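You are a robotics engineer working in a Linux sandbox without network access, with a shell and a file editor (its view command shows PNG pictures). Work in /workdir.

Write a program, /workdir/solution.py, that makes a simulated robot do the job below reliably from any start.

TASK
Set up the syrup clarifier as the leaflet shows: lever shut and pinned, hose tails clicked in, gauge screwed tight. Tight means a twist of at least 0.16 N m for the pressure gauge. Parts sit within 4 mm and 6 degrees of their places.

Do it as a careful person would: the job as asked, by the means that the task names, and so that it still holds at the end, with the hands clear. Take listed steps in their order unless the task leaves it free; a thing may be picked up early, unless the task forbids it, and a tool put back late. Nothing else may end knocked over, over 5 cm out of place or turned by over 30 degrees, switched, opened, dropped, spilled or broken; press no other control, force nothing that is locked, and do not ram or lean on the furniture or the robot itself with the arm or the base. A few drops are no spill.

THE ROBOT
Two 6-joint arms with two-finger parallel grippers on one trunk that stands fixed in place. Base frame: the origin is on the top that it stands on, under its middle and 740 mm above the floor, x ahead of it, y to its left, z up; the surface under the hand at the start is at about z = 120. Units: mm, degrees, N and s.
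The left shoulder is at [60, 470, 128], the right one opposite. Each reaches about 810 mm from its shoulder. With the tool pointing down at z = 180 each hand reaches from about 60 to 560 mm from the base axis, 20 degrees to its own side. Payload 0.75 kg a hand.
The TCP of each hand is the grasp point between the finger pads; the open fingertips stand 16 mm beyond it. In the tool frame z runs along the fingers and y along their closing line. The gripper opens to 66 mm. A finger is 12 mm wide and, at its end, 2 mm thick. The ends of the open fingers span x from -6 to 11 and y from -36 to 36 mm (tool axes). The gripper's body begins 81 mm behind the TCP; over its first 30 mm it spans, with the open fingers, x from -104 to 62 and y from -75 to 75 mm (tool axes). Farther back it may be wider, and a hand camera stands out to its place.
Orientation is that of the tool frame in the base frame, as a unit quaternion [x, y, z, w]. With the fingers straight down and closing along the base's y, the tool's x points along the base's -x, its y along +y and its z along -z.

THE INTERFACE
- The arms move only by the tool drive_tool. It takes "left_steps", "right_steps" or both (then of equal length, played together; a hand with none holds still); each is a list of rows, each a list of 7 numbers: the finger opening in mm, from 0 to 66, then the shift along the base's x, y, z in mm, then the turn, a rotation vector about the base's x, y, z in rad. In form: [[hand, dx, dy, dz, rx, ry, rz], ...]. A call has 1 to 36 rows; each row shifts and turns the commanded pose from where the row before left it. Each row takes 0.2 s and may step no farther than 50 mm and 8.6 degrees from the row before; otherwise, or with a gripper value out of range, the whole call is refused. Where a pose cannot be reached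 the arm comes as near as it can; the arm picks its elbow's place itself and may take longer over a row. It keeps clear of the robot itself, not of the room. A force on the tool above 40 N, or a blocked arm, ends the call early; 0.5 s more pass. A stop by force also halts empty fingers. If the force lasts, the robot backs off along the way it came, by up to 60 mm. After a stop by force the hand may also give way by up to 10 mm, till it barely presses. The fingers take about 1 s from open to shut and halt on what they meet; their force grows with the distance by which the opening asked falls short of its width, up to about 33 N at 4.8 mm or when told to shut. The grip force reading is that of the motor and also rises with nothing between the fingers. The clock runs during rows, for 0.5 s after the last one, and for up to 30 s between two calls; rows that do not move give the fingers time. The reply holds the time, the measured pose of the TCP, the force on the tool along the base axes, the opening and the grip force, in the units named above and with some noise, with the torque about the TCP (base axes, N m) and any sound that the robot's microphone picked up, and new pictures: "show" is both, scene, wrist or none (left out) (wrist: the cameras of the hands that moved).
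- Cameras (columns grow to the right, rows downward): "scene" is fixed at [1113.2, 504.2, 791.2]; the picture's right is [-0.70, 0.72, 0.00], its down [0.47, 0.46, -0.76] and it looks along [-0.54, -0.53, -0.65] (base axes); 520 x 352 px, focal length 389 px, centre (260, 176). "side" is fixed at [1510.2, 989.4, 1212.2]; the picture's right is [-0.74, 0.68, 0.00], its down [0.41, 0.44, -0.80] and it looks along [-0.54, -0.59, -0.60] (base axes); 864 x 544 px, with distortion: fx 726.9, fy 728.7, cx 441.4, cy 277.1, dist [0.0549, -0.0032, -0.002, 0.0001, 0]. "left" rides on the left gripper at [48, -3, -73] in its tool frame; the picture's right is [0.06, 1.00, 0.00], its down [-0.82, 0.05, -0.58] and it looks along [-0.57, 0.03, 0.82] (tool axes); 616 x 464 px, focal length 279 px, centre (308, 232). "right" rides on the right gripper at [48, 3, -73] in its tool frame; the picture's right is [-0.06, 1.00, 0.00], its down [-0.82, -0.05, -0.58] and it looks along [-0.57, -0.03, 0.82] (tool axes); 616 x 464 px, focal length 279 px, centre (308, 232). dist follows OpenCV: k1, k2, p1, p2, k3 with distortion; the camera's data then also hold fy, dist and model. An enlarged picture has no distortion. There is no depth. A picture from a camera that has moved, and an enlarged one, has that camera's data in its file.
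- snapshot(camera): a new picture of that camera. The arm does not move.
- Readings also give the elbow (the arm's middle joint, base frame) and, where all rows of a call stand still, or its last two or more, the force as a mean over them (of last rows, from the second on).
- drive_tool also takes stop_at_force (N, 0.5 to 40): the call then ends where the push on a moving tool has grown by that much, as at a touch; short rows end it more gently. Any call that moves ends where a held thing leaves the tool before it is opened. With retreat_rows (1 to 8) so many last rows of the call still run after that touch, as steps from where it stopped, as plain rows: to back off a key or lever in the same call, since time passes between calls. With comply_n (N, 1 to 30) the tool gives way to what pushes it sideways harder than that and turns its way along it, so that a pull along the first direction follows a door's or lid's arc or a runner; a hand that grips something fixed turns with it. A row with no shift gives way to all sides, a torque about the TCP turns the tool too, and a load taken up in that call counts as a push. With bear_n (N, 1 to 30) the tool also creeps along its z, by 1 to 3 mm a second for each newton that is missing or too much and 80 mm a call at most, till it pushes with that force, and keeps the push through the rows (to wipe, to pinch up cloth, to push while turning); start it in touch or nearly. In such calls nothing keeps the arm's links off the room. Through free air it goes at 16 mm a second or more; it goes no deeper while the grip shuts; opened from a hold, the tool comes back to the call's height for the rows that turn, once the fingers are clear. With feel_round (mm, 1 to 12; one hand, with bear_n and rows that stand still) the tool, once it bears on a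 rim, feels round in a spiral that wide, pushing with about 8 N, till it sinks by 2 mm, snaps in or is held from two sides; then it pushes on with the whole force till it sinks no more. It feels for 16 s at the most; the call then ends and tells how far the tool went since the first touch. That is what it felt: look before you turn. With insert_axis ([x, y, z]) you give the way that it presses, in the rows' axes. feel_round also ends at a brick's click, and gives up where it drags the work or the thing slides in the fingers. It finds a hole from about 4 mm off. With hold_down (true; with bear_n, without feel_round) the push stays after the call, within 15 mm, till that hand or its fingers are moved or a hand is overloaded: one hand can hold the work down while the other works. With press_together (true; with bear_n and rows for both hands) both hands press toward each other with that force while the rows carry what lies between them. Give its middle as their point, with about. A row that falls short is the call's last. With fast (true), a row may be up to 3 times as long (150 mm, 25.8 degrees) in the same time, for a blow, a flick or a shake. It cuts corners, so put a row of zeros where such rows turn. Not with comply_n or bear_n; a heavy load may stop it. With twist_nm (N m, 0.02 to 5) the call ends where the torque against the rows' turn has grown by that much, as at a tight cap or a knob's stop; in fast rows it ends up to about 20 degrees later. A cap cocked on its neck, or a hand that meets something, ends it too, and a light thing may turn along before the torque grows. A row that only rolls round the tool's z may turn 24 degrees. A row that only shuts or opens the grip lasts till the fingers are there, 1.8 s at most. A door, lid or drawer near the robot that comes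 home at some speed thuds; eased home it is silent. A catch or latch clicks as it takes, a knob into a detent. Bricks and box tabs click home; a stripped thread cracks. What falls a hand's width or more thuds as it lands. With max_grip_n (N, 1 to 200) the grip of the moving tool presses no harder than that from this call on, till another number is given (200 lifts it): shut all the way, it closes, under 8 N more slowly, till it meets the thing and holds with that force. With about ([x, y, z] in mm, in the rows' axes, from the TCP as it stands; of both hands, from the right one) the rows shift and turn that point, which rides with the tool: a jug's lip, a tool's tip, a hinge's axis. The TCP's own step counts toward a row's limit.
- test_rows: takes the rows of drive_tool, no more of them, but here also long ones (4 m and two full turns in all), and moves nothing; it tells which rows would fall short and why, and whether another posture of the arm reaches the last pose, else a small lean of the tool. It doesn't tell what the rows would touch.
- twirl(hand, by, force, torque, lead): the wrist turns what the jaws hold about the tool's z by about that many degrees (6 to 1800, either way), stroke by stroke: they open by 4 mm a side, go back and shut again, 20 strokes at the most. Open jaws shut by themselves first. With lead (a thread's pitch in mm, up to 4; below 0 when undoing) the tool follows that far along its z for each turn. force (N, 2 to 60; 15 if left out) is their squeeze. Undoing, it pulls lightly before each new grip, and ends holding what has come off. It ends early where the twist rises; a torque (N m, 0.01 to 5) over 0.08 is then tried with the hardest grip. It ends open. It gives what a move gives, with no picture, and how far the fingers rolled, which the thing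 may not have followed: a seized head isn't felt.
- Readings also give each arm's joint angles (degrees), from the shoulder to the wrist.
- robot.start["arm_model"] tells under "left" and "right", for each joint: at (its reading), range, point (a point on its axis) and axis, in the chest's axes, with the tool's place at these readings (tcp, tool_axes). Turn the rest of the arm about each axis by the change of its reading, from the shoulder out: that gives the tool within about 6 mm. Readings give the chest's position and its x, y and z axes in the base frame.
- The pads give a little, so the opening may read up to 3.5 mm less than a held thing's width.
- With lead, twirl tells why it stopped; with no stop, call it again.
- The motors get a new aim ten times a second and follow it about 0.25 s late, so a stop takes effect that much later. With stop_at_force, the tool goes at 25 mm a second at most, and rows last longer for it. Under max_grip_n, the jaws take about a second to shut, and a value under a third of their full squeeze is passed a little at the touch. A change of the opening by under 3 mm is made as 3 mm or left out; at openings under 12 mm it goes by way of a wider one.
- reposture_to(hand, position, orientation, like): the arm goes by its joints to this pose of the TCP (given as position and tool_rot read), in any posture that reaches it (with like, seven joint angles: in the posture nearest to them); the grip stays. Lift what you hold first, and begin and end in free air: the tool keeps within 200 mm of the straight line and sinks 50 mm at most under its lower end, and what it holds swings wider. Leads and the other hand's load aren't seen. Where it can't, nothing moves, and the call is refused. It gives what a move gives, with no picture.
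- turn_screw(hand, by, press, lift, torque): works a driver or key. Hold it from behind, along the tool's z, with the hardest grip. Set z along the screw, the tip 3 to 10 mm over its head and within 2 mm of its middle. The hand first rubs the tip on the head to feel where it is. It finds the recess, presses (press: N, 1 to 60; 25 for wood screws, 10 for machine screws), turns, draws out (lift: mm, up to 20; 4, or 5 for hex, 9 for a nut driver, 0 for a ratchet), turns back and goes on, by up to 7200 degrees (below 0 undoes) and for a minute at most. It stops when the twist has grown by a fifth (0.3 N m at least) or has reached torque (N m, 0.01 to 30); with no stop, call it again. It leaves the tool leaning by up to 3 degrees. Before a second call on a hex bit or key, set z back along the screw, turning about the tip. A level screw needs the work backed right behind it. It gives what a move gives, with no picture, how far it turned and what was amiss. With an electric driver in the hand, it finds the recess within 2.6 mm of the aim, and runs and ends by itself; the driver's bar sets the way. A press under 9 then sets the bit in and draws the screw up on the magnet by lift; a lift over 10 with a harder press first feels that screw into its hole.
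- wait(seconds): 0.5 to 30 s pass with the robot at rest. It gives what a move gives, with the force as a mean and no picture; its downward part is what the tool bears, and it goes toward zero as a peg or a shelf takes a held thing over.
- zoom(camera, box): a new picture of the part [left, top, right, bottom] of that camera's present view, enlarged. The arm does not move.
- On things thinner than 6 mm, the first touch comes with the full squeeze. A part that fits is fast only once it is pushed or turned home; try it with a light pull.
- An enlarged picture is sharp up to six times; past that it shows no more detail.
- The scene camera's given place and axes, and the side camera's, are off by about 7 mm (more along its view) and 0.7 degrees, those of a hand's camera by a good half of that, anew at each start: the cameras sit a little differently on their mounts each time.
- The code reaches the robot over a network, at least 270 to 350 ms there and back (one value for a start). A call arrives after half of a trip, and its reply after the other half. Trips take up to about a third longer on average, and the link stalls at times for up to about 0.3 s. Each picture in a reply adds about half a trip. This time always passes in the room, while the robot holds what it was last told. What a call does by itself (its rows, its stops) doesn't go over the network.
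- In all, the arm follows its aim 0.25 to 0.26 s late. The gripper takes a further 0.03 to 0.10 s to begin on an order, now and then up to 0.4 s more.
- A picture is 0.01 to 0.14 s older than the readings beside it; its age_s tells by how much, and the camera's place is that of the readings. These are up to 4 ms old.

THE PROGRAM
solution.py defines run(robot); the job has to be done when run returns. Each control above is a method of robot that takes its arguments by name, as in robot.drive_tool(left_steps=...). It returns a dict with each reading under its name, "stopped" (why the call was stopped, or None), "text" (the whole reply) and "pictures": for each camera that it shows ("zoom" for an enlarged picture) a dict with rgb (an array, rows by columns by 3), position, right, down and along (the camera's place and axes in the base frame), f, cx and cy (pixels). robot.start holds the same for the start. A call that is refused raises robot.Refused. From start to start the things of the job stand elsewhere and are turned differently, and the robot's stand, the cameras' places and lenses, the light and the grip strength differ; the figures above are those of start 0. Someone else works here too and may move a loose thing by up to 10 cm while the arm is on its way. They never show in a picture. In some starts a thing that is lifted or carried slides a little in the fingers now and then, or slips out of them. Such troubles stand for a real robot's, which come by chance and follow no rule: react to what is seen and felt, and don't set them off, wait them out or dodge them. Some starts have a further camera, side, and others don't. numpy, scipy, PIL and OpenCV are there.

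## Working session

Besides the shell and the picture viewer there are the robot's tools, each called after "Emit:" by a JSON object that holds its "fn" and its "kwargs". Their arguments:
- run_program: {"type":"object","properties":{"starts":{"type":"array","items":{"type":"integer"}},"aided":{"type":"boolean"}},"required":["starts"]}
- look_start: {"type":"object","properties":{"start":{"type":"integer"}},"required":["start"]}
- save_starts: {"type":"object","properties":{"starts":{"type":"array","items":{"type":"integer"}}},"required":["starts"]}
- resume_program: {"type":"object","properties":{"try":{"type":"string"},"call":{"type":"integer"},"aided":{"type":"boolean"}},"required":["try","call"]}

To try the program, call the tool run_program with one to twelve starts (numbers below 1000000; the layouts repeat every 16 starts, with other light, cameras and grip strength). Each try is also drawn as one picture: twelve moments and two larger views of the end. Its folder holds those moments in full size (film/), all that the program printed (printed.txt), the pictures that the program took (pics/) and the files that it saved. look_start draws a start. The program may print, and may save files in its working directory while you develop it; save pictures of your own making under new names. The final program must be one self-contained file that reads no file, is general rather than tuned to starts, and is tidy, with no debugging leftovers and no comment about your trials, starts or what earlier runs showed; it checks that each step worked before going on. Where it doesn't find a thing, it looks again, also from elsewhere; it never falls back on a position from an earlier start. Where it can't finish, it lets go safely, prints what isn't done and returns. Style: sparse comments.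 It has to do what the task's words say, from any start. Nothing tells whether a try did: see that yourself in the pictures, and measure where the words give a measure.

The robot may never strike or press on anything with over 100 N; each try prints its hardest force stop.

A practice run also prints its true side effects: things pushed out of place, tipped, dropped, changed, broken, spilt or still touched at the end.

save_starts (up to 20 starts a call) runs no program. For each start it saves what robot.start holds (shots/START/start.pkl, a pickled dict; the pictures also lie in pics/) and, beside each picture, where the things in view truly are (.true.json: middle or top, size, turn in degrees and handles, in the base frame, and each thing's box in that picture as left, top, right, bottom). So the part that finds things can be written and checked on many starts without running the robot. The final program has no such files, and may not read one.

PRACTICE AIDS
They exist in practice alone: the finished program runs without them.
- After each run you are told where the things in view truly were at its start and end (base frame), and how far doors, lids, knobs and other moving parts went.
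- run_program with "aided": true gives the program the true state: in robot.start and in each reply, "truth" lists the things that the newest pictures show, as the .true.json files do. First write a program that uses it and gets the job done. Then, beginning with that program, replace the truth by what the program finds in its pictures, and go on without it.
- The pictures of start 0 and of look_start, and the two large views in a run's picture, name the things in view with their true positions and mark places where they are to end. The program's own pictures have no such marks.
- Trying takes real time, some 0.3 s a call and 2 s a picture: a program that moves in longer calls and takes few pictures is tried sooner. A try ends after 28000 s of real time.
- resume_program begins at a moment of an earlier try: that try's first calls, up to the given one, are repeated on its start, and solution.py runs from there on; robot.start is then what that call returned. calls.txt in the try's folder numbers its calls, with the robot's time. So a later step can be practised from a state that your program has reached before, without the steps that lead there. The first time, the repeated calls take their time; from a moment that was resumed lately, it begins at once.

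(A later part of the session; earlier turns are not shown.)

```bash
cd /workdir; cat src/a_geometry.py src/b_things.py
```

```text
"""Sets up the syrup clarifier: pan, plate stack, lever, pin, hose tails and gauge."""
import contextlib
import itertools

import cv2
import numpy as np
from scipy.optimize import least_squares
from scipy.spatial.transform import Rotation

# ---------------------------------------------------------------- poses (mm, degrees)


def turn(axis, degrees):
    c, s = np.cos(np.radians(degrees)), np.sin(np.radians(degrees))
    i, j = (axis + 1) % 3, (axis + 2) % 3
    T = np.eye(4)
    T[i, i], T[i, j], T[j, i], T[j, j] = c, -s, s, c
    return T


def rx(degrees):
    return turn(0, degrees)


def ry(degrees):
    return turn(1, degrees)


def rz(degrees):
    return turn(2, degrees)


def at(x=0.0, y=0.0, z=0.0):
    T = np.eye(4)
    T[:3, 3] = x, y, z
    return T


def flat(x, y, yaw):
    return at(x, y) @ rz(yaw)


def inv(T):
    U = np.eye(4)
    U[:3, :3] = T[:3, :3].T
    U[:3, 3] = -U[:3, :3] @ T[:3, 3]
    return U


def apply(T, points):
    return np.asarray(points, float) @ T[:3, :3].T + T[:3, 3]


def twist(x):
    T = at(*x[:3])
    T[:3, :3] = cv2.Rodrigues(np.radians(np.array(x[3:], float)))[0]
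    return T


def untwist(T):
    return np.r_[T[:3, 3], Rotation.from_matrix(T[:3, :3]).as_rotvec(degrees=True)]


def wrap(degrees):
    return (degrees + 180) % 360 - 180


def bearing(v):
    return np.degrees(np.arctan2(v[1], v[0]))


def yaw_of(T):
    return bearing(T[:3, 0])


def tilt_of(T):
    return np.degrees(np.arccos(np.clip(T[2, 2], -1, 1)))


def norm(v):
    return np.linalg.norm(v, axis=-1)


def between(A, B, s):
    x = untwist(inv(A) @ B)
    return A @ twist(x * s)


def leaning(azimuth, tilt, roll=0.0):
    """Fingers down, leant toward the azimuth; with roll 0 the camera is on the lower side."""
    return rz(azimuth) @ ry(180 - tilt) @ rz(roll)


# ---------------------------------------------------------------- shapes


class Piece:
    """A convex solid between two polygons, or only the mouth of a hole."""

    def __init__(self, low, high, colour=None, smooth=False, solid=True):
        self.low, self.high, self.colour, self.smooth, self.solid = low, high, colour, smooth, solid

    def moved(self, T):
        return Piece(apply(T, self.low), apply(T, self.high), self.colour, self.smooth, self.solid)


def moved(T, pieces):
    return [p.moved(T) for p in pieces]


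def prism(outline, z0, z1, colour=None, top=None, **kind):
    lift = lambda xy, z: np.c_[np.array(xy, float), np.full(len(xy), float(z))]
    return Piece(lift(outline, z0), lift(outline if top is None else top, z1), colour, **kind)


def rectangle(x0, x1, y0, y1):
    return [(x0, y0), (x1, y0), (x1, y1), (x0, y1)]


def box(x0, x1, y0, y1, z0, z1, colour=None):
    return prism(rectangle(x0, x1, y0, y1), z0, z1, colour)


def rod(x, y, radius, z0, z1, colour=None, top=None, solid=True):
    a = np.arange(24) * np.pi / 12
    ring = np.c_[np.cos(a), np.sin(a)]
    return prism(ring * radius + (x, y), z0, z1, colour, ring * (top or radius) + (x, y), smooth=True, solid=solid)


def hole(x, y, radius, z):
    return rod(x, y, radius, z - 1, z, solid=False)


class Shape:
    """Pieces with points along their edges, for fitting to pictures and for clearance."""
    SIDES = 14

    def __init__(self, pieces, step=2.5):
        self.pieces = pieces
        edges, planes = [], []
        for p in pieces:
            low2, high2 = np.roll(p.low, -1, 0), np.roll(p.high, -1, 0)
            side = np.cross(low2 - p.low, p.high - p.low)
            side /= norm(side)[:, None]
            up = np.cross(p.high[1] - p.high[0], p.high[2] - p.high[1])
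            up = np.tile(up / norm(up), (len(side), 1))
            no = np.zeros((len(side), 1))
            edges.append(np.c_[p.high, high2, side, up, no, no + p.solid])
            if p.solid:
                edges.append(np.c_[p.low, low2, side, -up, no, no + 1])
                edges.append(np.c_[p.low, p.high, side, np.roll(side, 1, 0), no + p.smooth, no + 1])
                k = 2 if len(side) > 12 else 1
                out = np.cross(np.roll(p.low, -k, 0) - p.low, p.high - p.low)[::k]
                out = np.r_[out / norm(out)[:, None], up[:1], -up[:1]]
                faces = np.c_[out, (out * np.r_[p.low[::k], p.high[:1], p.low[:1]]).sum(1)]
                planes.append(faces[np.arange(self.SIDES) % len(faces)])
        self.planes = np.concatenate(planes).astype(np.float32)
        edges = np.concatenate(edges)
        span = edges[:, 3:6] - edges[:, :3]
        count = np.maximum(1, np.round(norm(span) / step)).astype(int)
        e, span = np.repeat(edges, count, 0), np.repeat(span, count, 0)
        points = e[:, :3] + span * np.concatenate([(np.arange(n) + 0.5) / n for n in count])[:, None]
        a, b, smooth = e[:, 6:9], e[:, 9:12], e[:, 12] > 0
        in1, in2, in3 = (self.distance(points + 0.4 * v) < 0 for v in (a - b, b - a, a + b))
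        keep = np.where(smooth, ~in3, (~in1 & ~in2) | ((in1 ^ in2) & in3)) | (e[:, 13] == 0)
        self.points, self.along = points[keep], (span / norm(span)[:, None])[keep]
        self.face1, self.face2, self.smooth = a[keep], b[keep], smooth[keep]
        self.skin = self.points[np.unique((self.points // 5).astype(int), axis=0, return_index=True)[1]]
        self.low, self.high = points.min(0), points.max(0)
        self.middle, self.radius = (self.low + self.high) / 2, norm(self.high - self.low) / 2

    def distance(self, points):
        d = points.astype(np.float32) @ self.planes[:, :3].T - self.planes[:, 3]
        return d.reshape(len(points), len(self.planes) // self.SIDES, self.SIDES).max(2).min(1)

    def hides(self, eye, points, margin):
        room = self.planes[:, 3] + np.float32(margin) - self.planes[:, :3] @ eye.astype(np.float32)
        rate = (points - eye).astype(np.float32) @ self.planes[:, :3].T
        rate[np.abs(rate) < 1e-6] = 1e-6
        t = (room / rate).reshape(len(points), len(self.planes) // self.SIDES, self.SIDES)
        enters = (rate < 0).reshape(t.shape)
        return (np.where(enters, t, 0).max(2) < np.minimum(np.where(enters, 1, t).min(2), 1)).any(1)

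    def visible(self, eye):
        f1, f2 = (((eye - self.points) * f).sum(1) > 0 for f in (self.face1, self.face2))
        i = np.flatnonzero(np.where(self.smooth, f1 ^ f2, f1 | f2))
        return i[~self.hides(eye, self.points[i], -0.4)]


def clearance(shape, T, others, limit=25.0):
    """The least gap between a shape and the table or the others, up to the limit."""
    least = min(limit, apply(T, shape.skin)[:, 2].min())
    for other, U in others:
        V = inv(U) @ T
        if norm(apply(V, shape.middle) - other.middle) > shape.radius + other.radius + least:
            continue
        for a, b, W in ((shape, other, V), (other, shape, inv(V))):
            points = apply(W, a.skin)
            near = max(least, 0)
            points = points[((points > b.low - near) & (points < b.high + near)).all(1)]
            if len(points):
                least = min(least, b.distance(points).min())
    return float(least)


# ---------------------------------------------------------------- the things of the job
# The press: origin under the head's inner face, x from head to cam, y from front to back.

PRESS_MIDDLE = (24.0, -12.5, 0.0)
PIVOT, PIN_HOLE = (104.7, 0.0), (104.7, -36.2)
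LEVER_OPEN, LEVER_SHUT, KNOB = 30.0, -90.0, 79.8
SOCKETS = {'red': (-16.4, -50.3), 'blue': (-16.4, 50.3)}
PORT = (-68.5, 0.0)
PRESS = Shape([
    box(-95, 143, -100, 75, 0, 5.2), box(-32, 0, -68, 68, 5.2, 129.4), box(-86, -32, -16.5, 16.5, 103.5, 129.4),
    *(rod(x, y, 10.5, 129.4, 142, colour) for colour, (x, y) in SOCKETS.items()),
    *(hole(x, y, 5.1, 142) for x, y in SOCKETS.values()),
    rod(*PORT, 9.5, 129.4, 139.7, 'yellow'), hole(*PORT, 5.5, 139.7),
    box(134.8, 142.3, -68, 68, 5.2, 117.2), box(94.3, 142.3, -50.2, 14, 118.3, 127.8), hole(*PIN_HOLE, 3.7, 127.8),
    box(0, 134.8, 54.3, 61.7, 94.5, 107), box(0, 134.8, -61.7, -54.3, 94.5, 107),
    rod(*PIVOT, 5, 5.2, 67.7), rod(*PIVOT, 4, 91.7, 118.3),
    prism([(81.2, -49.3), (81.2, 54), (73.6, 54), (73.6, -34.2), (80.2, -49.3)], 5.2, 11.2),
    box(0, 81.2, 54, 59, 5.2, 11.2), box(-90.4, -5.2, -95.4, -77.7, 5.2, 5.65)])
LEVER = Shape([box(-8.8, 88.6, -9, 9, 131.3, 139, 'red'), hole(36.2, 0, 3.7, 139), rod(0, -8, 22, 67.7, 91.7),
               rod(KNOB, 0, 9.1, 139, 168, top=11.2), rod(KNOB, 0, 11.2, 168, 172.4, top=7)])

# The plates: origin at the middle of the top edge, x across the thickness.
PLATE_KINDS = {'pad': (2, 0, 'white'), 'frame': (8, -29, 'yellow'), 'ribbed': (5, 29, 'green'), 'end': (7, 0, None)}
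RACKED = ['pad'] * 4 + ['frame', 'frame', 'ribbed', 'end']
STACK = ['pad', 'frame', 'pad', 'ribbed', 'pad', 'frame', 'pad', 'end']
RACK_TOP, PRESS_TOP = 119.0, 129.6


def plate_pieces(half, tab, colour):
    body = prism([(-40.6, -100), (40.6, -100), (50, -90.6), (50, 0), (-50, 0), (-50, -90.6)], -half, half, colour)
    upright = [body, box(-70, 70, -22.5, -10, -half, half, colour), box(tab - 11, tab + 11, 0, 22, -half, half, colour)]
    return moved(rz(90) @ rx(90), upright)


def rack_slot(i):
    return at(118.8 - 33.6 * i, 0, RACK_TOP)


PLATES = {kind: Shape(plate_pieces(*size)) for kind, size in PLATE_KINDS.items()}
RACK = Shape([box(-150, 150, -78.5, 78.5, 0, 6),
              box(140.3, 146.5, -65.8, 65.8, 6, 96.5), box(-146.5, -140.3, -65.8, 65.8, 6, 96.5),
              box(-140.3, 140.3, 54, 61.5, 84, 96.1), box(-140.3, 140.3, -61.5, -54, 84, 96.1)])

# The tray: origin under the middle of its block, y toward the gauge.
TRAY = Shape([box(-146, 45.4, -111, 111, 0, 11), box(-20, 20, -101, 101, 11, 41.3), hole(0, -82.8, 3.3, 41.3)])
TRAY_SEATS = {'red': at(0, -35.4, 41.3), 'blue': at(0, 15.2, 41.3), 'gauge': at(0, 75.9, 41.3)}

# Tails, gauge and pin: origin where they come to rest on their seat, z up their axis.
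TAILS = {colour: Shape([rod(0, 0, 4.5, -11, 0), rod(0, 0, 9.5, 0, 14.2, colour), rod(0, 0, 5.6, 14.2, 21.7),
                        rod(0, 0, 5.6, 21.7, 28.3, top=4.5), rod(0, 0, 5.6, 28.3, 35.5, top=4.5)], 1.5) for colour in SOCKETS}
DIAL = 34.4
GAUGE = Shape([rod(0, 0, 2.3, -8.3, -6.5, top=3.3), rod(0, 0, 3.3, -6.5, 0),
               prism([rz(a)[:2, 0] * 6.9 for a in range(30, 390, 60)], 0, 14.5, 'yellow'),
               rod(0, 0, 20.9, -10, 10, 'black').moved(at(z=DIAL) @ rx(90))], 1.5)
PIN = Shape([rod(0, 0, 1.6, -24.3, -21.2, top=2.8), rod(0, 0, 2.8, -21.2, 0), rod(0, 0, 8.1, 0, 15.2, 'black'),
             rod(0, 0, 8.1, 15.2, 18.3, top=6)], 1.0)

# The pan: origin under its middle, y toward its nose.
PAN = Shape([box(-33.4, 33.4, -75.4, 75.4, 0, 1.3), box(-33.4, -32.1, -73, 73, 1.3, 12.6), box(32.1, 33.4, -73, 73, 1.3, 12.6),
             box(-31, 31, 74.1, 75.4, 1.3, 12.6), box(-31, 31, -75.4, -74.1, 1.3, 12.6), box(-15, 15, -78, -75.4, 2, 39.5)], 2.0)
PAN_TAB = Shape([box(-15, 15, -78, -75.4, 12.6, 39.5)], 1.0)
PAN_HOME = at(36.8, -21.4, 5.2)


def hand_shape(width):
    pieces = [prism([(-20, -75), (20, -75), (33, -20), (33, 20), (20, 75), (-20, 75), (-33, 20), (-33, -20)], -102, -77),
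              box(-55, 20, -16, 16, -135, -102), rod(0, 0, 36, -235, -130),
              box(-105, -55, -22, 22, -130, -84), box(30, 63, -11, 11, -89, -69)]
    finger = [prism(rectangle(-26, 22, 6.5, 28), -52, 16, top=rectangle(-1.5, 8.5, 0, 1.8)), box(-28, 24, 6.5, 28, -77, -52)]
    return Shape(pieces + both_fingers(finger, width), 3.0)


def both_fingers(finger, width):
    one = moved(at(y=width / 2), finger)
    return one + [Piece(p.low[::-1] * (1, -1, 1), p.high[::-1] * (1, -1, 1)) for p in one]


def finger_ends(width):
    finger = prism(rectangle(-16.1, 16.5, 4, 20.2), -25, 16, top=rectangle(-1.5, 8.55, 0, 1.75))
    return Shape(both_fingers([finger], width), 1.0)


UPPER_ARM_SHAPE = Shape([rod(0, 0, 32, 60, 320)], 10.0)
FOREARM_SHAPE = Shape([rod(0, 0, 32, -30, 190), rod(0, 0, 54, 190, 345)], 15.0)

# The leaflet leans on a foot along x, its face toward -y.
LEAFLET = Shape([prism(rectangle(-210, 210, -96.5, -92), 0, 265, 'white', top=rectangle(-210, 210, 55, 59)),
                 box(-210, 210, -92, 96.5, 0, 3)], 5.0)
```

```bash
cd /workdir; cat src/c_vision.py src/d_arms.py
```

```text
# ---------------------------------------------------------------- pictures


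class View:
    """A picture with the pose of its camera."""

    def __init__(self, camera, picture):
        self.camera, self.rgb = camera, np.asarray(picture['rgb'])
        self.image = cv2.GaussianBlur(self.rgb.astype(np.float32), (0, 0), 0.7)
        self.image *= np.clip(120 / self.image.mean(), 0.8, 2.0)
        self.f, self.centre = picture['f'], np.array([picture['cx'], picture['cy']]) - 0.5
        self.size = np.array(self.rgb.shape[1::-1])
        self.given = at(*picture['position'])
        axes = np.stack([picture['right'], picture['down'], picture['along']], 1)
        self.given[:3, :3] = Rotation.from_matrix(axes).as_matrix()
        self.pose, self.hands = self.given, []

    def project(self, points):
        X = apply(inv(self.pose), points)
        return X[..., :2] / np.maximum(X[..., 2:], 1) * self.f + self.centre

    def shows(self, points, others=()):
        u = self.project(points)
        ok = ((u > 3) & (u < self.size - 4)).all(1)
        for shape, T, margin in [(*o, 0.8) for o in self.hands] + [(*o, -0.4) for o in others]:
            if ok.any():
                U = inv(T)
                ok[ok] = ~shape.hides(apply(U, self.pose[:3, 3]), apply(U, points[ok]), margin)
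        return ok

    def outline(self, shape, T, others=()):
        """The shape's edge points that this view shows, with their pixels and normals."""
        i = shape.visible(apply(inv(T), self.pose[:3, 3]))
        i = i[self.shows(apply(T, shape.points[i]), others)]
        points = apply(T, shape.points[i])
        u = self.project(points)
        t = self.project(apply(T, shape.points[i] + 0.1 * shape.along[i])) - u
        ok = norm(t) * norm(points - self.pose[:3, 3]) / self.f > 0.02
        t = t[ok] / norm(t[ok])[:, None]
        return i[ok], u[ok], np.c_[-t[:, 1], t[:, 0]]

    def edges(self, u, normal, radius):
        """For each pixel, how far along its normal the likeliest edge lies, and its weight."""
        step = 0.5 if radius < 8 else 1.0
        s = np.arange(-radius - 1, radius + 1.01, step)
        profile = 0
        for k in (-1.5, 0, 1.5):
            grid = (u[:, None] + normal[:, None] * s[:, None] + normal[:, None, ::-1] * (k, -k)).astype(np.float32)
            profile = profile + cv2.remap(self.image, grid, None, cv2.INTER_LINEAR, borderMode=cv2.BORDER_REPLICATE)
        k = int(1 / step)
        s, g = s[k:-k], norm(profile[:, 2 * k:] - profile[:, :-2 * k]) / 3
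        peak = np.zeros(g.shape, bool)
        peak[:, 1:-1] = (g[:, 1:-1] >= g[:, :-2]) & (g[:, 1:-1] > g[:, 2:])
        score = np.where(peak & (g > 10), g / (g + 25) * np.exp(-0.5 * (s / (0.6 * radius)) ** 2), 0)
        i, j = np.arange(len(u)), np.clip(score.argmax(1), 1, len(s) - 2)
        a, b, c = g[i, j - 1], g[i, j], g[i, j + 1]
        offset = s[j] + step * np.clip(0.5 * (a - c) / np.minimum(a - 2 * b + c, -1e-6), -0.5, 0.5)
        return offset, np.where(score[i, j] > 0, b / (b + 25), 0)

    def slopes(self, T, points, normal):
        """How each point moves along its normal under a small twist of the shape."""
        V = inv(self.pose) @ T
        X = apply(V, points)
        g = (np.c_[normal, -(normal * X[:, :2]).sum(1) / X[:, 2]] * self.f / X[:, 2:]) @ V[:3, :3]
        return np.c_[g, np.radians(np.cross(points, g))]

    def level(self, z, xs, ys):
        """The picture laid on the plane at height z."""
        X, Y = np.meshgrid(xs, ys, indexing='ij')
        u = self.project(np.stack([X, Y, np.full(X.shape, z)], -1)).astype(np.float32)
        return cv2.remap(self.image, u, None, cv2.INTER_LINEAR, borderMode=cv2.BORDER_REPLICATE)


def colour_score(image, colour):
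    r, g, b = np.moveaxis(image, -1, 0)
    total = r + g + b + 30
    score = {'red': lambda: ((r - np.maximum(g, b)) / total - 0.15) / 0.15,
             'blue': lambda: ((b - np.maximum(r, g)) / total - 0.08) / 0.12,
             'yellow': lambda: ((np.minimum(r, g) - b) / total - 0.1) / 0.1,
             'green': lambda: ((g - np.maximum(r, b)) / total - 0.06) / 0.08,
             'white': lambda: (image.min(-1) / (image.max(-1) + 10) - 0.7) / 0.12 * (total > 360),
             'black': lambda: (110 - image.max(-1)) / 45}[colour]()
    return np.clip(score, 0, 1).astype(np.float32)


def edge_scores(image):
    """How clearly an edge of each of twelve directions passes each pixel."""
    gx, gy = (cv2.Sobel(image, cv2.CV_32F, *d) / 4 for d in ((1, 0), (0, 1)))
    a, b, c = (gx * gx).sum(2), (gy * gy).sum(2), (gx * gy).sum(2)
    strength, angle = np.sqrt(a + b), 0.5 * np.arctan2(2 * c, a - b)
    scores = []
    for k in range(12):
        e = (strength / (strength + 25) * np.abs(np.cos(angle - k * np.pi / 12)) ** 16).astype(np.float32)
        e = cv2.GaussianBlur(cv2.dilate(e, np.ones((3, 3))), (0, 0), 1.0)
        scores.append(e - 0.7 * cv2.GaussianBlur(e, (0, 0), 6))
    return scores


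def direction_bin(nx, ny):
    return np.round(np.arctan2(ny, nx) / (np.pi / 12)).astype(int) % 12


def some(indices, count):
    return np.random.RandomState(0).permutation(indices)[:count]


def search(shape, view, region, stances, cell=2.0, count=1):
    """The likeliest poses in the region (x0, x1, y0, y1) of the table, by edges and colours."""
    eye = view.pose[:3, 3] - (np.mean(region[:2]), np.mean(region[2:]), 0)
    marks = {}
    for p in shape.pieces:
        if p.colour:
            corners = np.r_[p.low, p.high]
            marks.setdefault(p.colour, []).extend(0.5 * (corners[::1 + len(corners) // 9] + corners.mean(0)))
    pad, pitch = int(max(norm(apply(T, shape.skin)[:, :2]).max() for T in stances[:4]) / cell) + 16, 4 * cell
    xs, ys = (np.arange(a - pad * cell, b + pad * cell, cell) for a, b in (region[:2], region[2:]))
    nx, ny = len(xs) - 2 * pad, len(ys) - 2 * pad
    maps = {}

    def layer(z, kind):
        if (z, kind) not in maps:
            image = view.level(z, xs, ys)
            if isinstance(kind, str):
                maps[z, kind] = cv2.blur(colour_score(image, kind), (3, 3))
            else:
                maps.update({(z, k): e for k, e in enumerate(edge_scores(image))})
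        return maps[z, kind]

    found = []
    for T in stances:
        i = some(shape.visible(apply(inv(T), eye)), 250)
        points, along = apply(T, shape.points[i]), shape.along[i] @ T[:3, :3].T
        along = along - (points - eye) * along[:, 2:] / (points - eye)[:, 2:]
        groups = [(points, direction_bin(along[:, 0], -along[:, 1]), 3.0 / len(i))]
        groups += [(apply(T, m), [c] * len(m), 1.0 / len(m) / len(marks)) for c, m in marks.items()]
        score = np.zeros((nx, ny), np.float32)
        for points, kinds, weight in groups:
            zs = pitch * np.round(points[:, 2:] / pitch)
            cells = np.round((points + (points - eye) * (zs - points[:, 2:]) / (points - eye)[:, 2:]) / cell).astype(int)
            part = np.zeros_like(score)
            for (i, j, _), z, kind in zip(np.clip(cells + pad, 0, 2 * pad), zs[:, 0], kinds):
                part += layer(z, kind)[i:i + nx, j:j + ny]
            score += weight * part
        i, j = np.unravel_index(score.argmax(), score.shape)
        found.append((float(score[i, j]), at(xs[i + pad], ys[j + pad]) @ T))
    best = []
    for score, T in sorted(found, key=lambda f: -f[0]):
        if len(best) < count and all(norm(untwist(inv(U) @ T)) > 20 for _, U in best):
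            best.append((score, T))
    return best


def align(shape, T, view, spread, others=(), reach=40, count=3):
    """First matches in one view: outlines of poses drawn from the spread are slid over the picture."""
    i, u, normal = view.outline(shape, T, others)
    if len(i) < 12:
        return [T]
    k = some(len(i), 300)
    points, u, bins = shape.points[i[k]], u[k], direction_bin(normal[k, 0], normal[k, 1])
    maps, matches = [np.pad(e, reach + 80) for e in edge_scores(view.image)], []
    for x in np.random.RandomState(0).multivariate_normal(np.zeros(6), spread, 48) * np.linspace(0, 1, 48)[:, None] ** 0.5:
        v = view.project(apply(T @ twist(x), points))
        v = np.clip(v + (u - v).mean(0), -79, view.size + 78)
        score = sum(maps[b][y:y + 2 * reach + 1, x:x + 2 * reach + 1] for (x, y), b in zip(v.round().astype(int) + 80, bins))
        y, x = np.unravel_index(score.argmax(), score.shape)
        matches.append((score[y, x], v + (x - reach, y - reach)))
    chosen, poses, prior = [], [], np.linalg.inv(spread)
    for _, v in sorted(matches, key=lambda m: -m[0]):
        if len(chosen) < count and all(norm(v - w).mean() > 7 for w in chosen):
            chosen.append(v)
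            U = T
            for _ in range(4):
                miss = (v - view.project(apply(U, points))).T.ravel()
                J = np.concatenate([view.slopes(U, points, np.tile(e, (len(points), 1))) for e in np.eye(2)])
                U = U @ twist(np.linalg.solve(J.T @ J / len(J) + prior, J.T @ miss / len(J) - prior @ untwist(inv(T) @ U)))
            poses.append(U)
    return poses


def fit(shape, T, views, spread, others=(), radii=(8, 6, 4, 3, 2.5)):
    """Refines a pose by the edges in the views. Gives it, the information on it, and the share of edges met."""
    start, prior = T, np.linalg.inv(spread)
    for radius in radii:
        rows = []
        for view in views:
            i, u, normal = view.outline(shape, T, others)
            if len(i):
                rows.append(np.c_[view.slopes(T, shape.points[i], normal), np.stack(view.edges(u, normal, radius), 1)])
        if sum(map(len, rows)) < 12:
            return start, np.zeros((6, 6)), 0.0
        rows = np.concatenate(rows)
        J, miss, weight = rows[:, :6], rows[:, 6], rows[:, 7] / radius ** 2 * 2
        x, sofar = np.zeros(6), untwist(inv(start) @ T)
        for _ in range(5):
            w = weight / (1 + ((miss - J @ x) / (0.3 * radius)) ** 2) ** 2
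            information = J.T @ (J * w[:, None])
            x = np.linalg.solve(information + prior, J.T @ (w * miss) - prior @ sofar)
        T = T @ twist(x)
    return T, information, float(np.mean((np.abs(miss - J @ x) < 0.4 * radii[-1]) & (weight > 0)))


def best_fit(shape, starts, *arguments):
    return max((fit(shape, T, *arguments) for T in starts), key=lambda found: found[2])


def spread_of(*deviations):
    return np.diag(np.square(np.array(deviations, float)))


# ---------------------------------------------------------------- arms

SHOULDERS = {'left': np.array([60.0, 470.0, 128.0]), 'right': np.array([60.0, -470.0, 128.0])}
UPPER_ARM, CRANK, FOREARM = np.hypot(300, 60), np.degrees(np.arctan2(60, 300)), 300.0
STIFFNESS = np.array([80, 255, 227, 60, 60, 10.5])


class Trouble(Exception):
    """A step did not work."""


def upper_arm(side, q):
    return at(*SHOULDERS[side]) @ rz(q[0]) @ ry(q[1])


def forearm(side, q):
    return upper_arm(side, q) @ at(60, 0, 300) @ ry(q[2])


def forward(side, q):
    return forearm(side, q) @ at(z=FOREARM) @ rz(q[3]) @ ry(q[4]) @ rz(q[5]) @ at(z=200)


def inverse(side, T):
    w = T[:3, 3] - 200 * T[:3, 2] - SHOULDERS[side]
    bend = np.arccos(np.clip((w @ w - UPPER_ARM ** 2 - FOREARM ** 2) / (2 * UPPER_ARM * FOREARM), -1, 1))
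    lift = np.arctan2(norm(w[:2]), w[2]) - np.arctan2(FOREARM * np.sin(bend), UPPER_ARM + FOREARM * np.cos(bend))
    q = [bearing(w), np.degrees(lift) - CRANK, np.degrees(bend) + CRANK]
    M = (rz(q[0]) @ ry(q[1] + q[2])).T[:3, :3] @ T[:3, :3]
    return np.array(q + [bearing(M[:2, 2]), tilt_of(M), bearing((-M[2, 0], M[2, 1]))])


def strain(side, T):
    """Zero for an easy posture, one at the limit of what the arm should do."""
    q = inverse(side, T)
    reach = norm(T[:3, 3] - 200 * T[:3, 2] - SHOULDERS[side])
    spans = [(reach, 545, 592), (-reach, -280, -200), (q[1], 50, 65), (abs(q[3]), 80, 150),
             (q[4], 100, 120), (-q[4], -30, -14), (abs(q[5]), 140, 168)]
    return max(0, *((value - easy) / (limit - easy) for value, easy, limit in spans))


class Calibration:
    """A Kalman filter over the joints' offsets, the cameras' mounts and the places of the large things."""
    PARTS = {'left': slice(0, 6), 'left camera': slice(6, 12), 'right': slice(12, 18), 'right camera': slice(18, 24),
             'scene camera': slice(24, 30), 'press': slice(30, 33), 'rack': slice(33, 36), 'tray': slice(36, 39)}

    def __init__(self, start):
        arm = [1.2, 0.6, 0.7, 2, 2, 2.5] + [4, 4, 5, 0.45, 0.45, 0.45]
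        self.x, self.P = np.zeros(39), spread_of(*arm, *arm, 8, 8, 14, 0.8, 0.8, 0.8, *[1] * 9)
        self.mounts = {s: inv(read_pose(start, s)) @ View(s, start['pictures'][s]).given for s in SHOULDERS}

    def __getitem__(self, name):
        return self.x[self.PARTS[name]]

    def tool(self, view, x):
        q = inverse(view.camera, view.given @ inv(self.mounts[view.camera]))
        return forward(view.camera, q + x[self.PARTS[view.camera]])

    def camera(self, view, x):
        base = self.tool(view, x) @ self.mounts[view.camera] if view.camera in SHOULDERS else view.given
        return base @ twist(x[self.PARTS[view.camera + ' camera']])

    def seen(self, view, name, x):
        return inv(self.camera(view, x)) @ (self.tool(view, x) if name == 'fingers' else flat(*x[self.PARTS[name]]))

    def loosen(self, name, mm, degrees, place=None):
        k = self.PARTS[name]
        self.P[k, k] += spread_of(mm, mm, degrees)
        if place is not None:
            self.x[k] = place[0, 3], place[1, 3], yaw_of(place)

    def slopes(self, view, name):
        back = inv(self.seen(view, name, self.x))
        return np.array([untwist(back @ self.seen(view, name, self.x + e)) for e in np.eye(39) * 0.01]).T / 0.01

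    def spread(self, view, name):
        J = self.slopes(view, name)
        return J @ self.P @ J.T + spread_of(0.5, 0.5, 0.5, 0.15, 0.15, 0.15)

    def update(self, view, name, seen, information):
        """Takes in a pose seen from a camera; a large surprise means that the thing was moved."""
        noise = np.linalg.inv(information + 1e-4 * np.eye(6)) + spread_of(0.45, 0.45, 0.45, 0.13, 0.13, 0.1)
        J, miss = self.slopes(view, name), untwist(inv(self.seen(view, name, self.x)) @ seen)
        surprise = lambda: miss @ np.linalg.solve(J @ self.P @ J.T + noise, miss)
        if surprise() > 25 and name != 'fingers':
            self.loosen(name, 3, 1)
        if surprise() > 60:
            return False
        start = self.x
        for _ in range(2):
            J, miss = self.slopes(view, name), untwist(inv(self.seen(view, name, self.x)) @ seen)
            gain = self.P @ J.T @ np.linalg.inv(J @ self.P @ J.T + noise)
            self.x = start + gain @ (miss + J @ (self.x - start))
        rest = np.eye(39) - gain @ J
        self.P = rest @ self.P @ rest.T + gain @ noise @ gain.T
        return True


def read_pose(readings, side):
    T = at(*readings[side + '_position'])
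    T[:3, :3] = Rotation.from_quat(readings[side + '_tool_rot']).as_matrix()
    return T


class Arm:
    """One arm, in true poses: it allows for the joints' offsets, play and sag."""

    def __init__(self, cell, side):
        self.cell, self.side = cell, side
        self.command, self.opening, self.load, self.held = at(), 66.0, None, 0.0
        self.halt()

    @property
    def joints(self):
        return inverse(self.side, read_pose(self.cell.readings, self.side)) + self.cell.calibration[self.side]

    @property
    def pose(self):
        return forward(self.side, self.joints)

    @property
    def width(self):
        return self.cell.readings[self.side + '_width']

    @property
    def force(self):
        return np.array(self.cell.readings[self.side + '_ft_force'])

    def radial(self, point):
        return bearing(np.asarray(point)[:2] - SHOULDERS[self.side][:2])

    def step(self, q):
        self.play = np.clip(self.play + (q - self.aim) / 0.15, -1, 1)
        self.aim = q
        out = norm((apply(forward(self.side, q), (0, 0, -110)) - SHOULDERS[self.side])[:2]) / 600
        play = np.array([0.12, 0.2 + 0.6 * out, 0.3, 0.2, 0.2, 0.2])
        sag = np.array([0, 1.5 * out - 0.15, 0.45, 0, 0, 0])
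        T = forward(self.side, q - self.cell.calibration[self.side] + play * self.play - sag + self.trim)
        step = np.r_[T[:3, 3] - self.command[:3, 3], np.radians(untwist(T @ inv(self.command))[3:])]
        self.command = T
        return step

    def lead(self, force, point=(0, 0, 10)):
        """How far the command has to lie beyond the joints for that point of the tool to push with this force."""
        here = apply(forward(self.side, self.aim), point)
        torque = [(apply(forward(self.side, self.aim + e), point) - here) @ force for e in np.eye(6) * 0.01]
        return np.clip(np.degrees(np.array(torque) / np.radians(0.01) / 1000 / STIFFNESS), -5, 5)

    def halt(self):
        self.aim, self.play, self.trim, self.adrift = self.joints, np.zeros(6), np.zeros(6), True
        self.step(self.aim)

    def anchor(self):
        """Rows are relative and a stop shifts their base; in free air this makes the command known again."""
        self.cell.call('reposture_to', hand=self.side, position=self.command[:3, 3].tolist(),
                       orientation=Rotation.from_matrix(self.command[:3, :3]).as_quat().tolist())
        self.adrift = False

    def line(self, T, step=10.0, start=None):
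        start = forward(self.side, self.aim) if start is None else start
        x = untwist(inv(start) @ T)
        n = int(max(norm(x[:3]), norm(x[3:]) * 5) / step) + 1
        return [inverse(self.side, start @ twist(x * (i + 1) / n)) for i in range(n)]

    def sweep(self, corners, step=28.0):
        """Joint waypoints through the corners, slower at both ends."""
        fine = np.concatenate([np.linspace(a, b, 16)[1:] for a, b in zip(corners, corners[1:])])
        fine = np.r_[corners[:1], fine]
        poses = [forward(self.side, q) for q in fine]
        steps = [untwist(inv(a) @ b) for a, b in zip(poses, poses[1:])]
        way = np.r_[0, np.cumsum([max(norm(x[:3]), norm(x[3:]) * 4.5) + 1e-6 for x in steps])]
        weights = np.ones(int(way[-1] / step) + 2)
        weights[[0, -1]] = 0.5
        marks = np.cumsum(weights) / weights.sum() * way[-1]
        return list(np.stack([np.interp(marks, way, fine[:, j]) for j in range(6)], 1))

    def move(self, T, step=10.0, **options):
        return self.cell.drive({self: self.line(T, step)}, **options)

    def settle(self, T, point=(0, 0, 10), within=0.8, tries=4):
        """Trims the command till the given point of the tool lies where the pose T puts it."""
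        goal = inverse(self.side, T)
        for _ in range(tries):
            miss = goal - self.joints
            if norm(apply(T, point) - apply(self.pose, point)) < within and np.abs(miss).max() < 1.0:
                break
            way = np.where(np.abs(miss) > (0.04, 0.15, 0.15, 0.15, 0.15, 0.15), np.sign(miss), self.play)
            self.trim += np.clip(0.8 * miss, -3, 3)
            self.aim, self.play = goal, way
            self.cell.drive({self: [goal]})
        return norm(apply(T, point) - apply(self.pose, point))

    def grip(self, opening, **options):
        self.cell.grip({self: opening}, **options)
        return self.width
```

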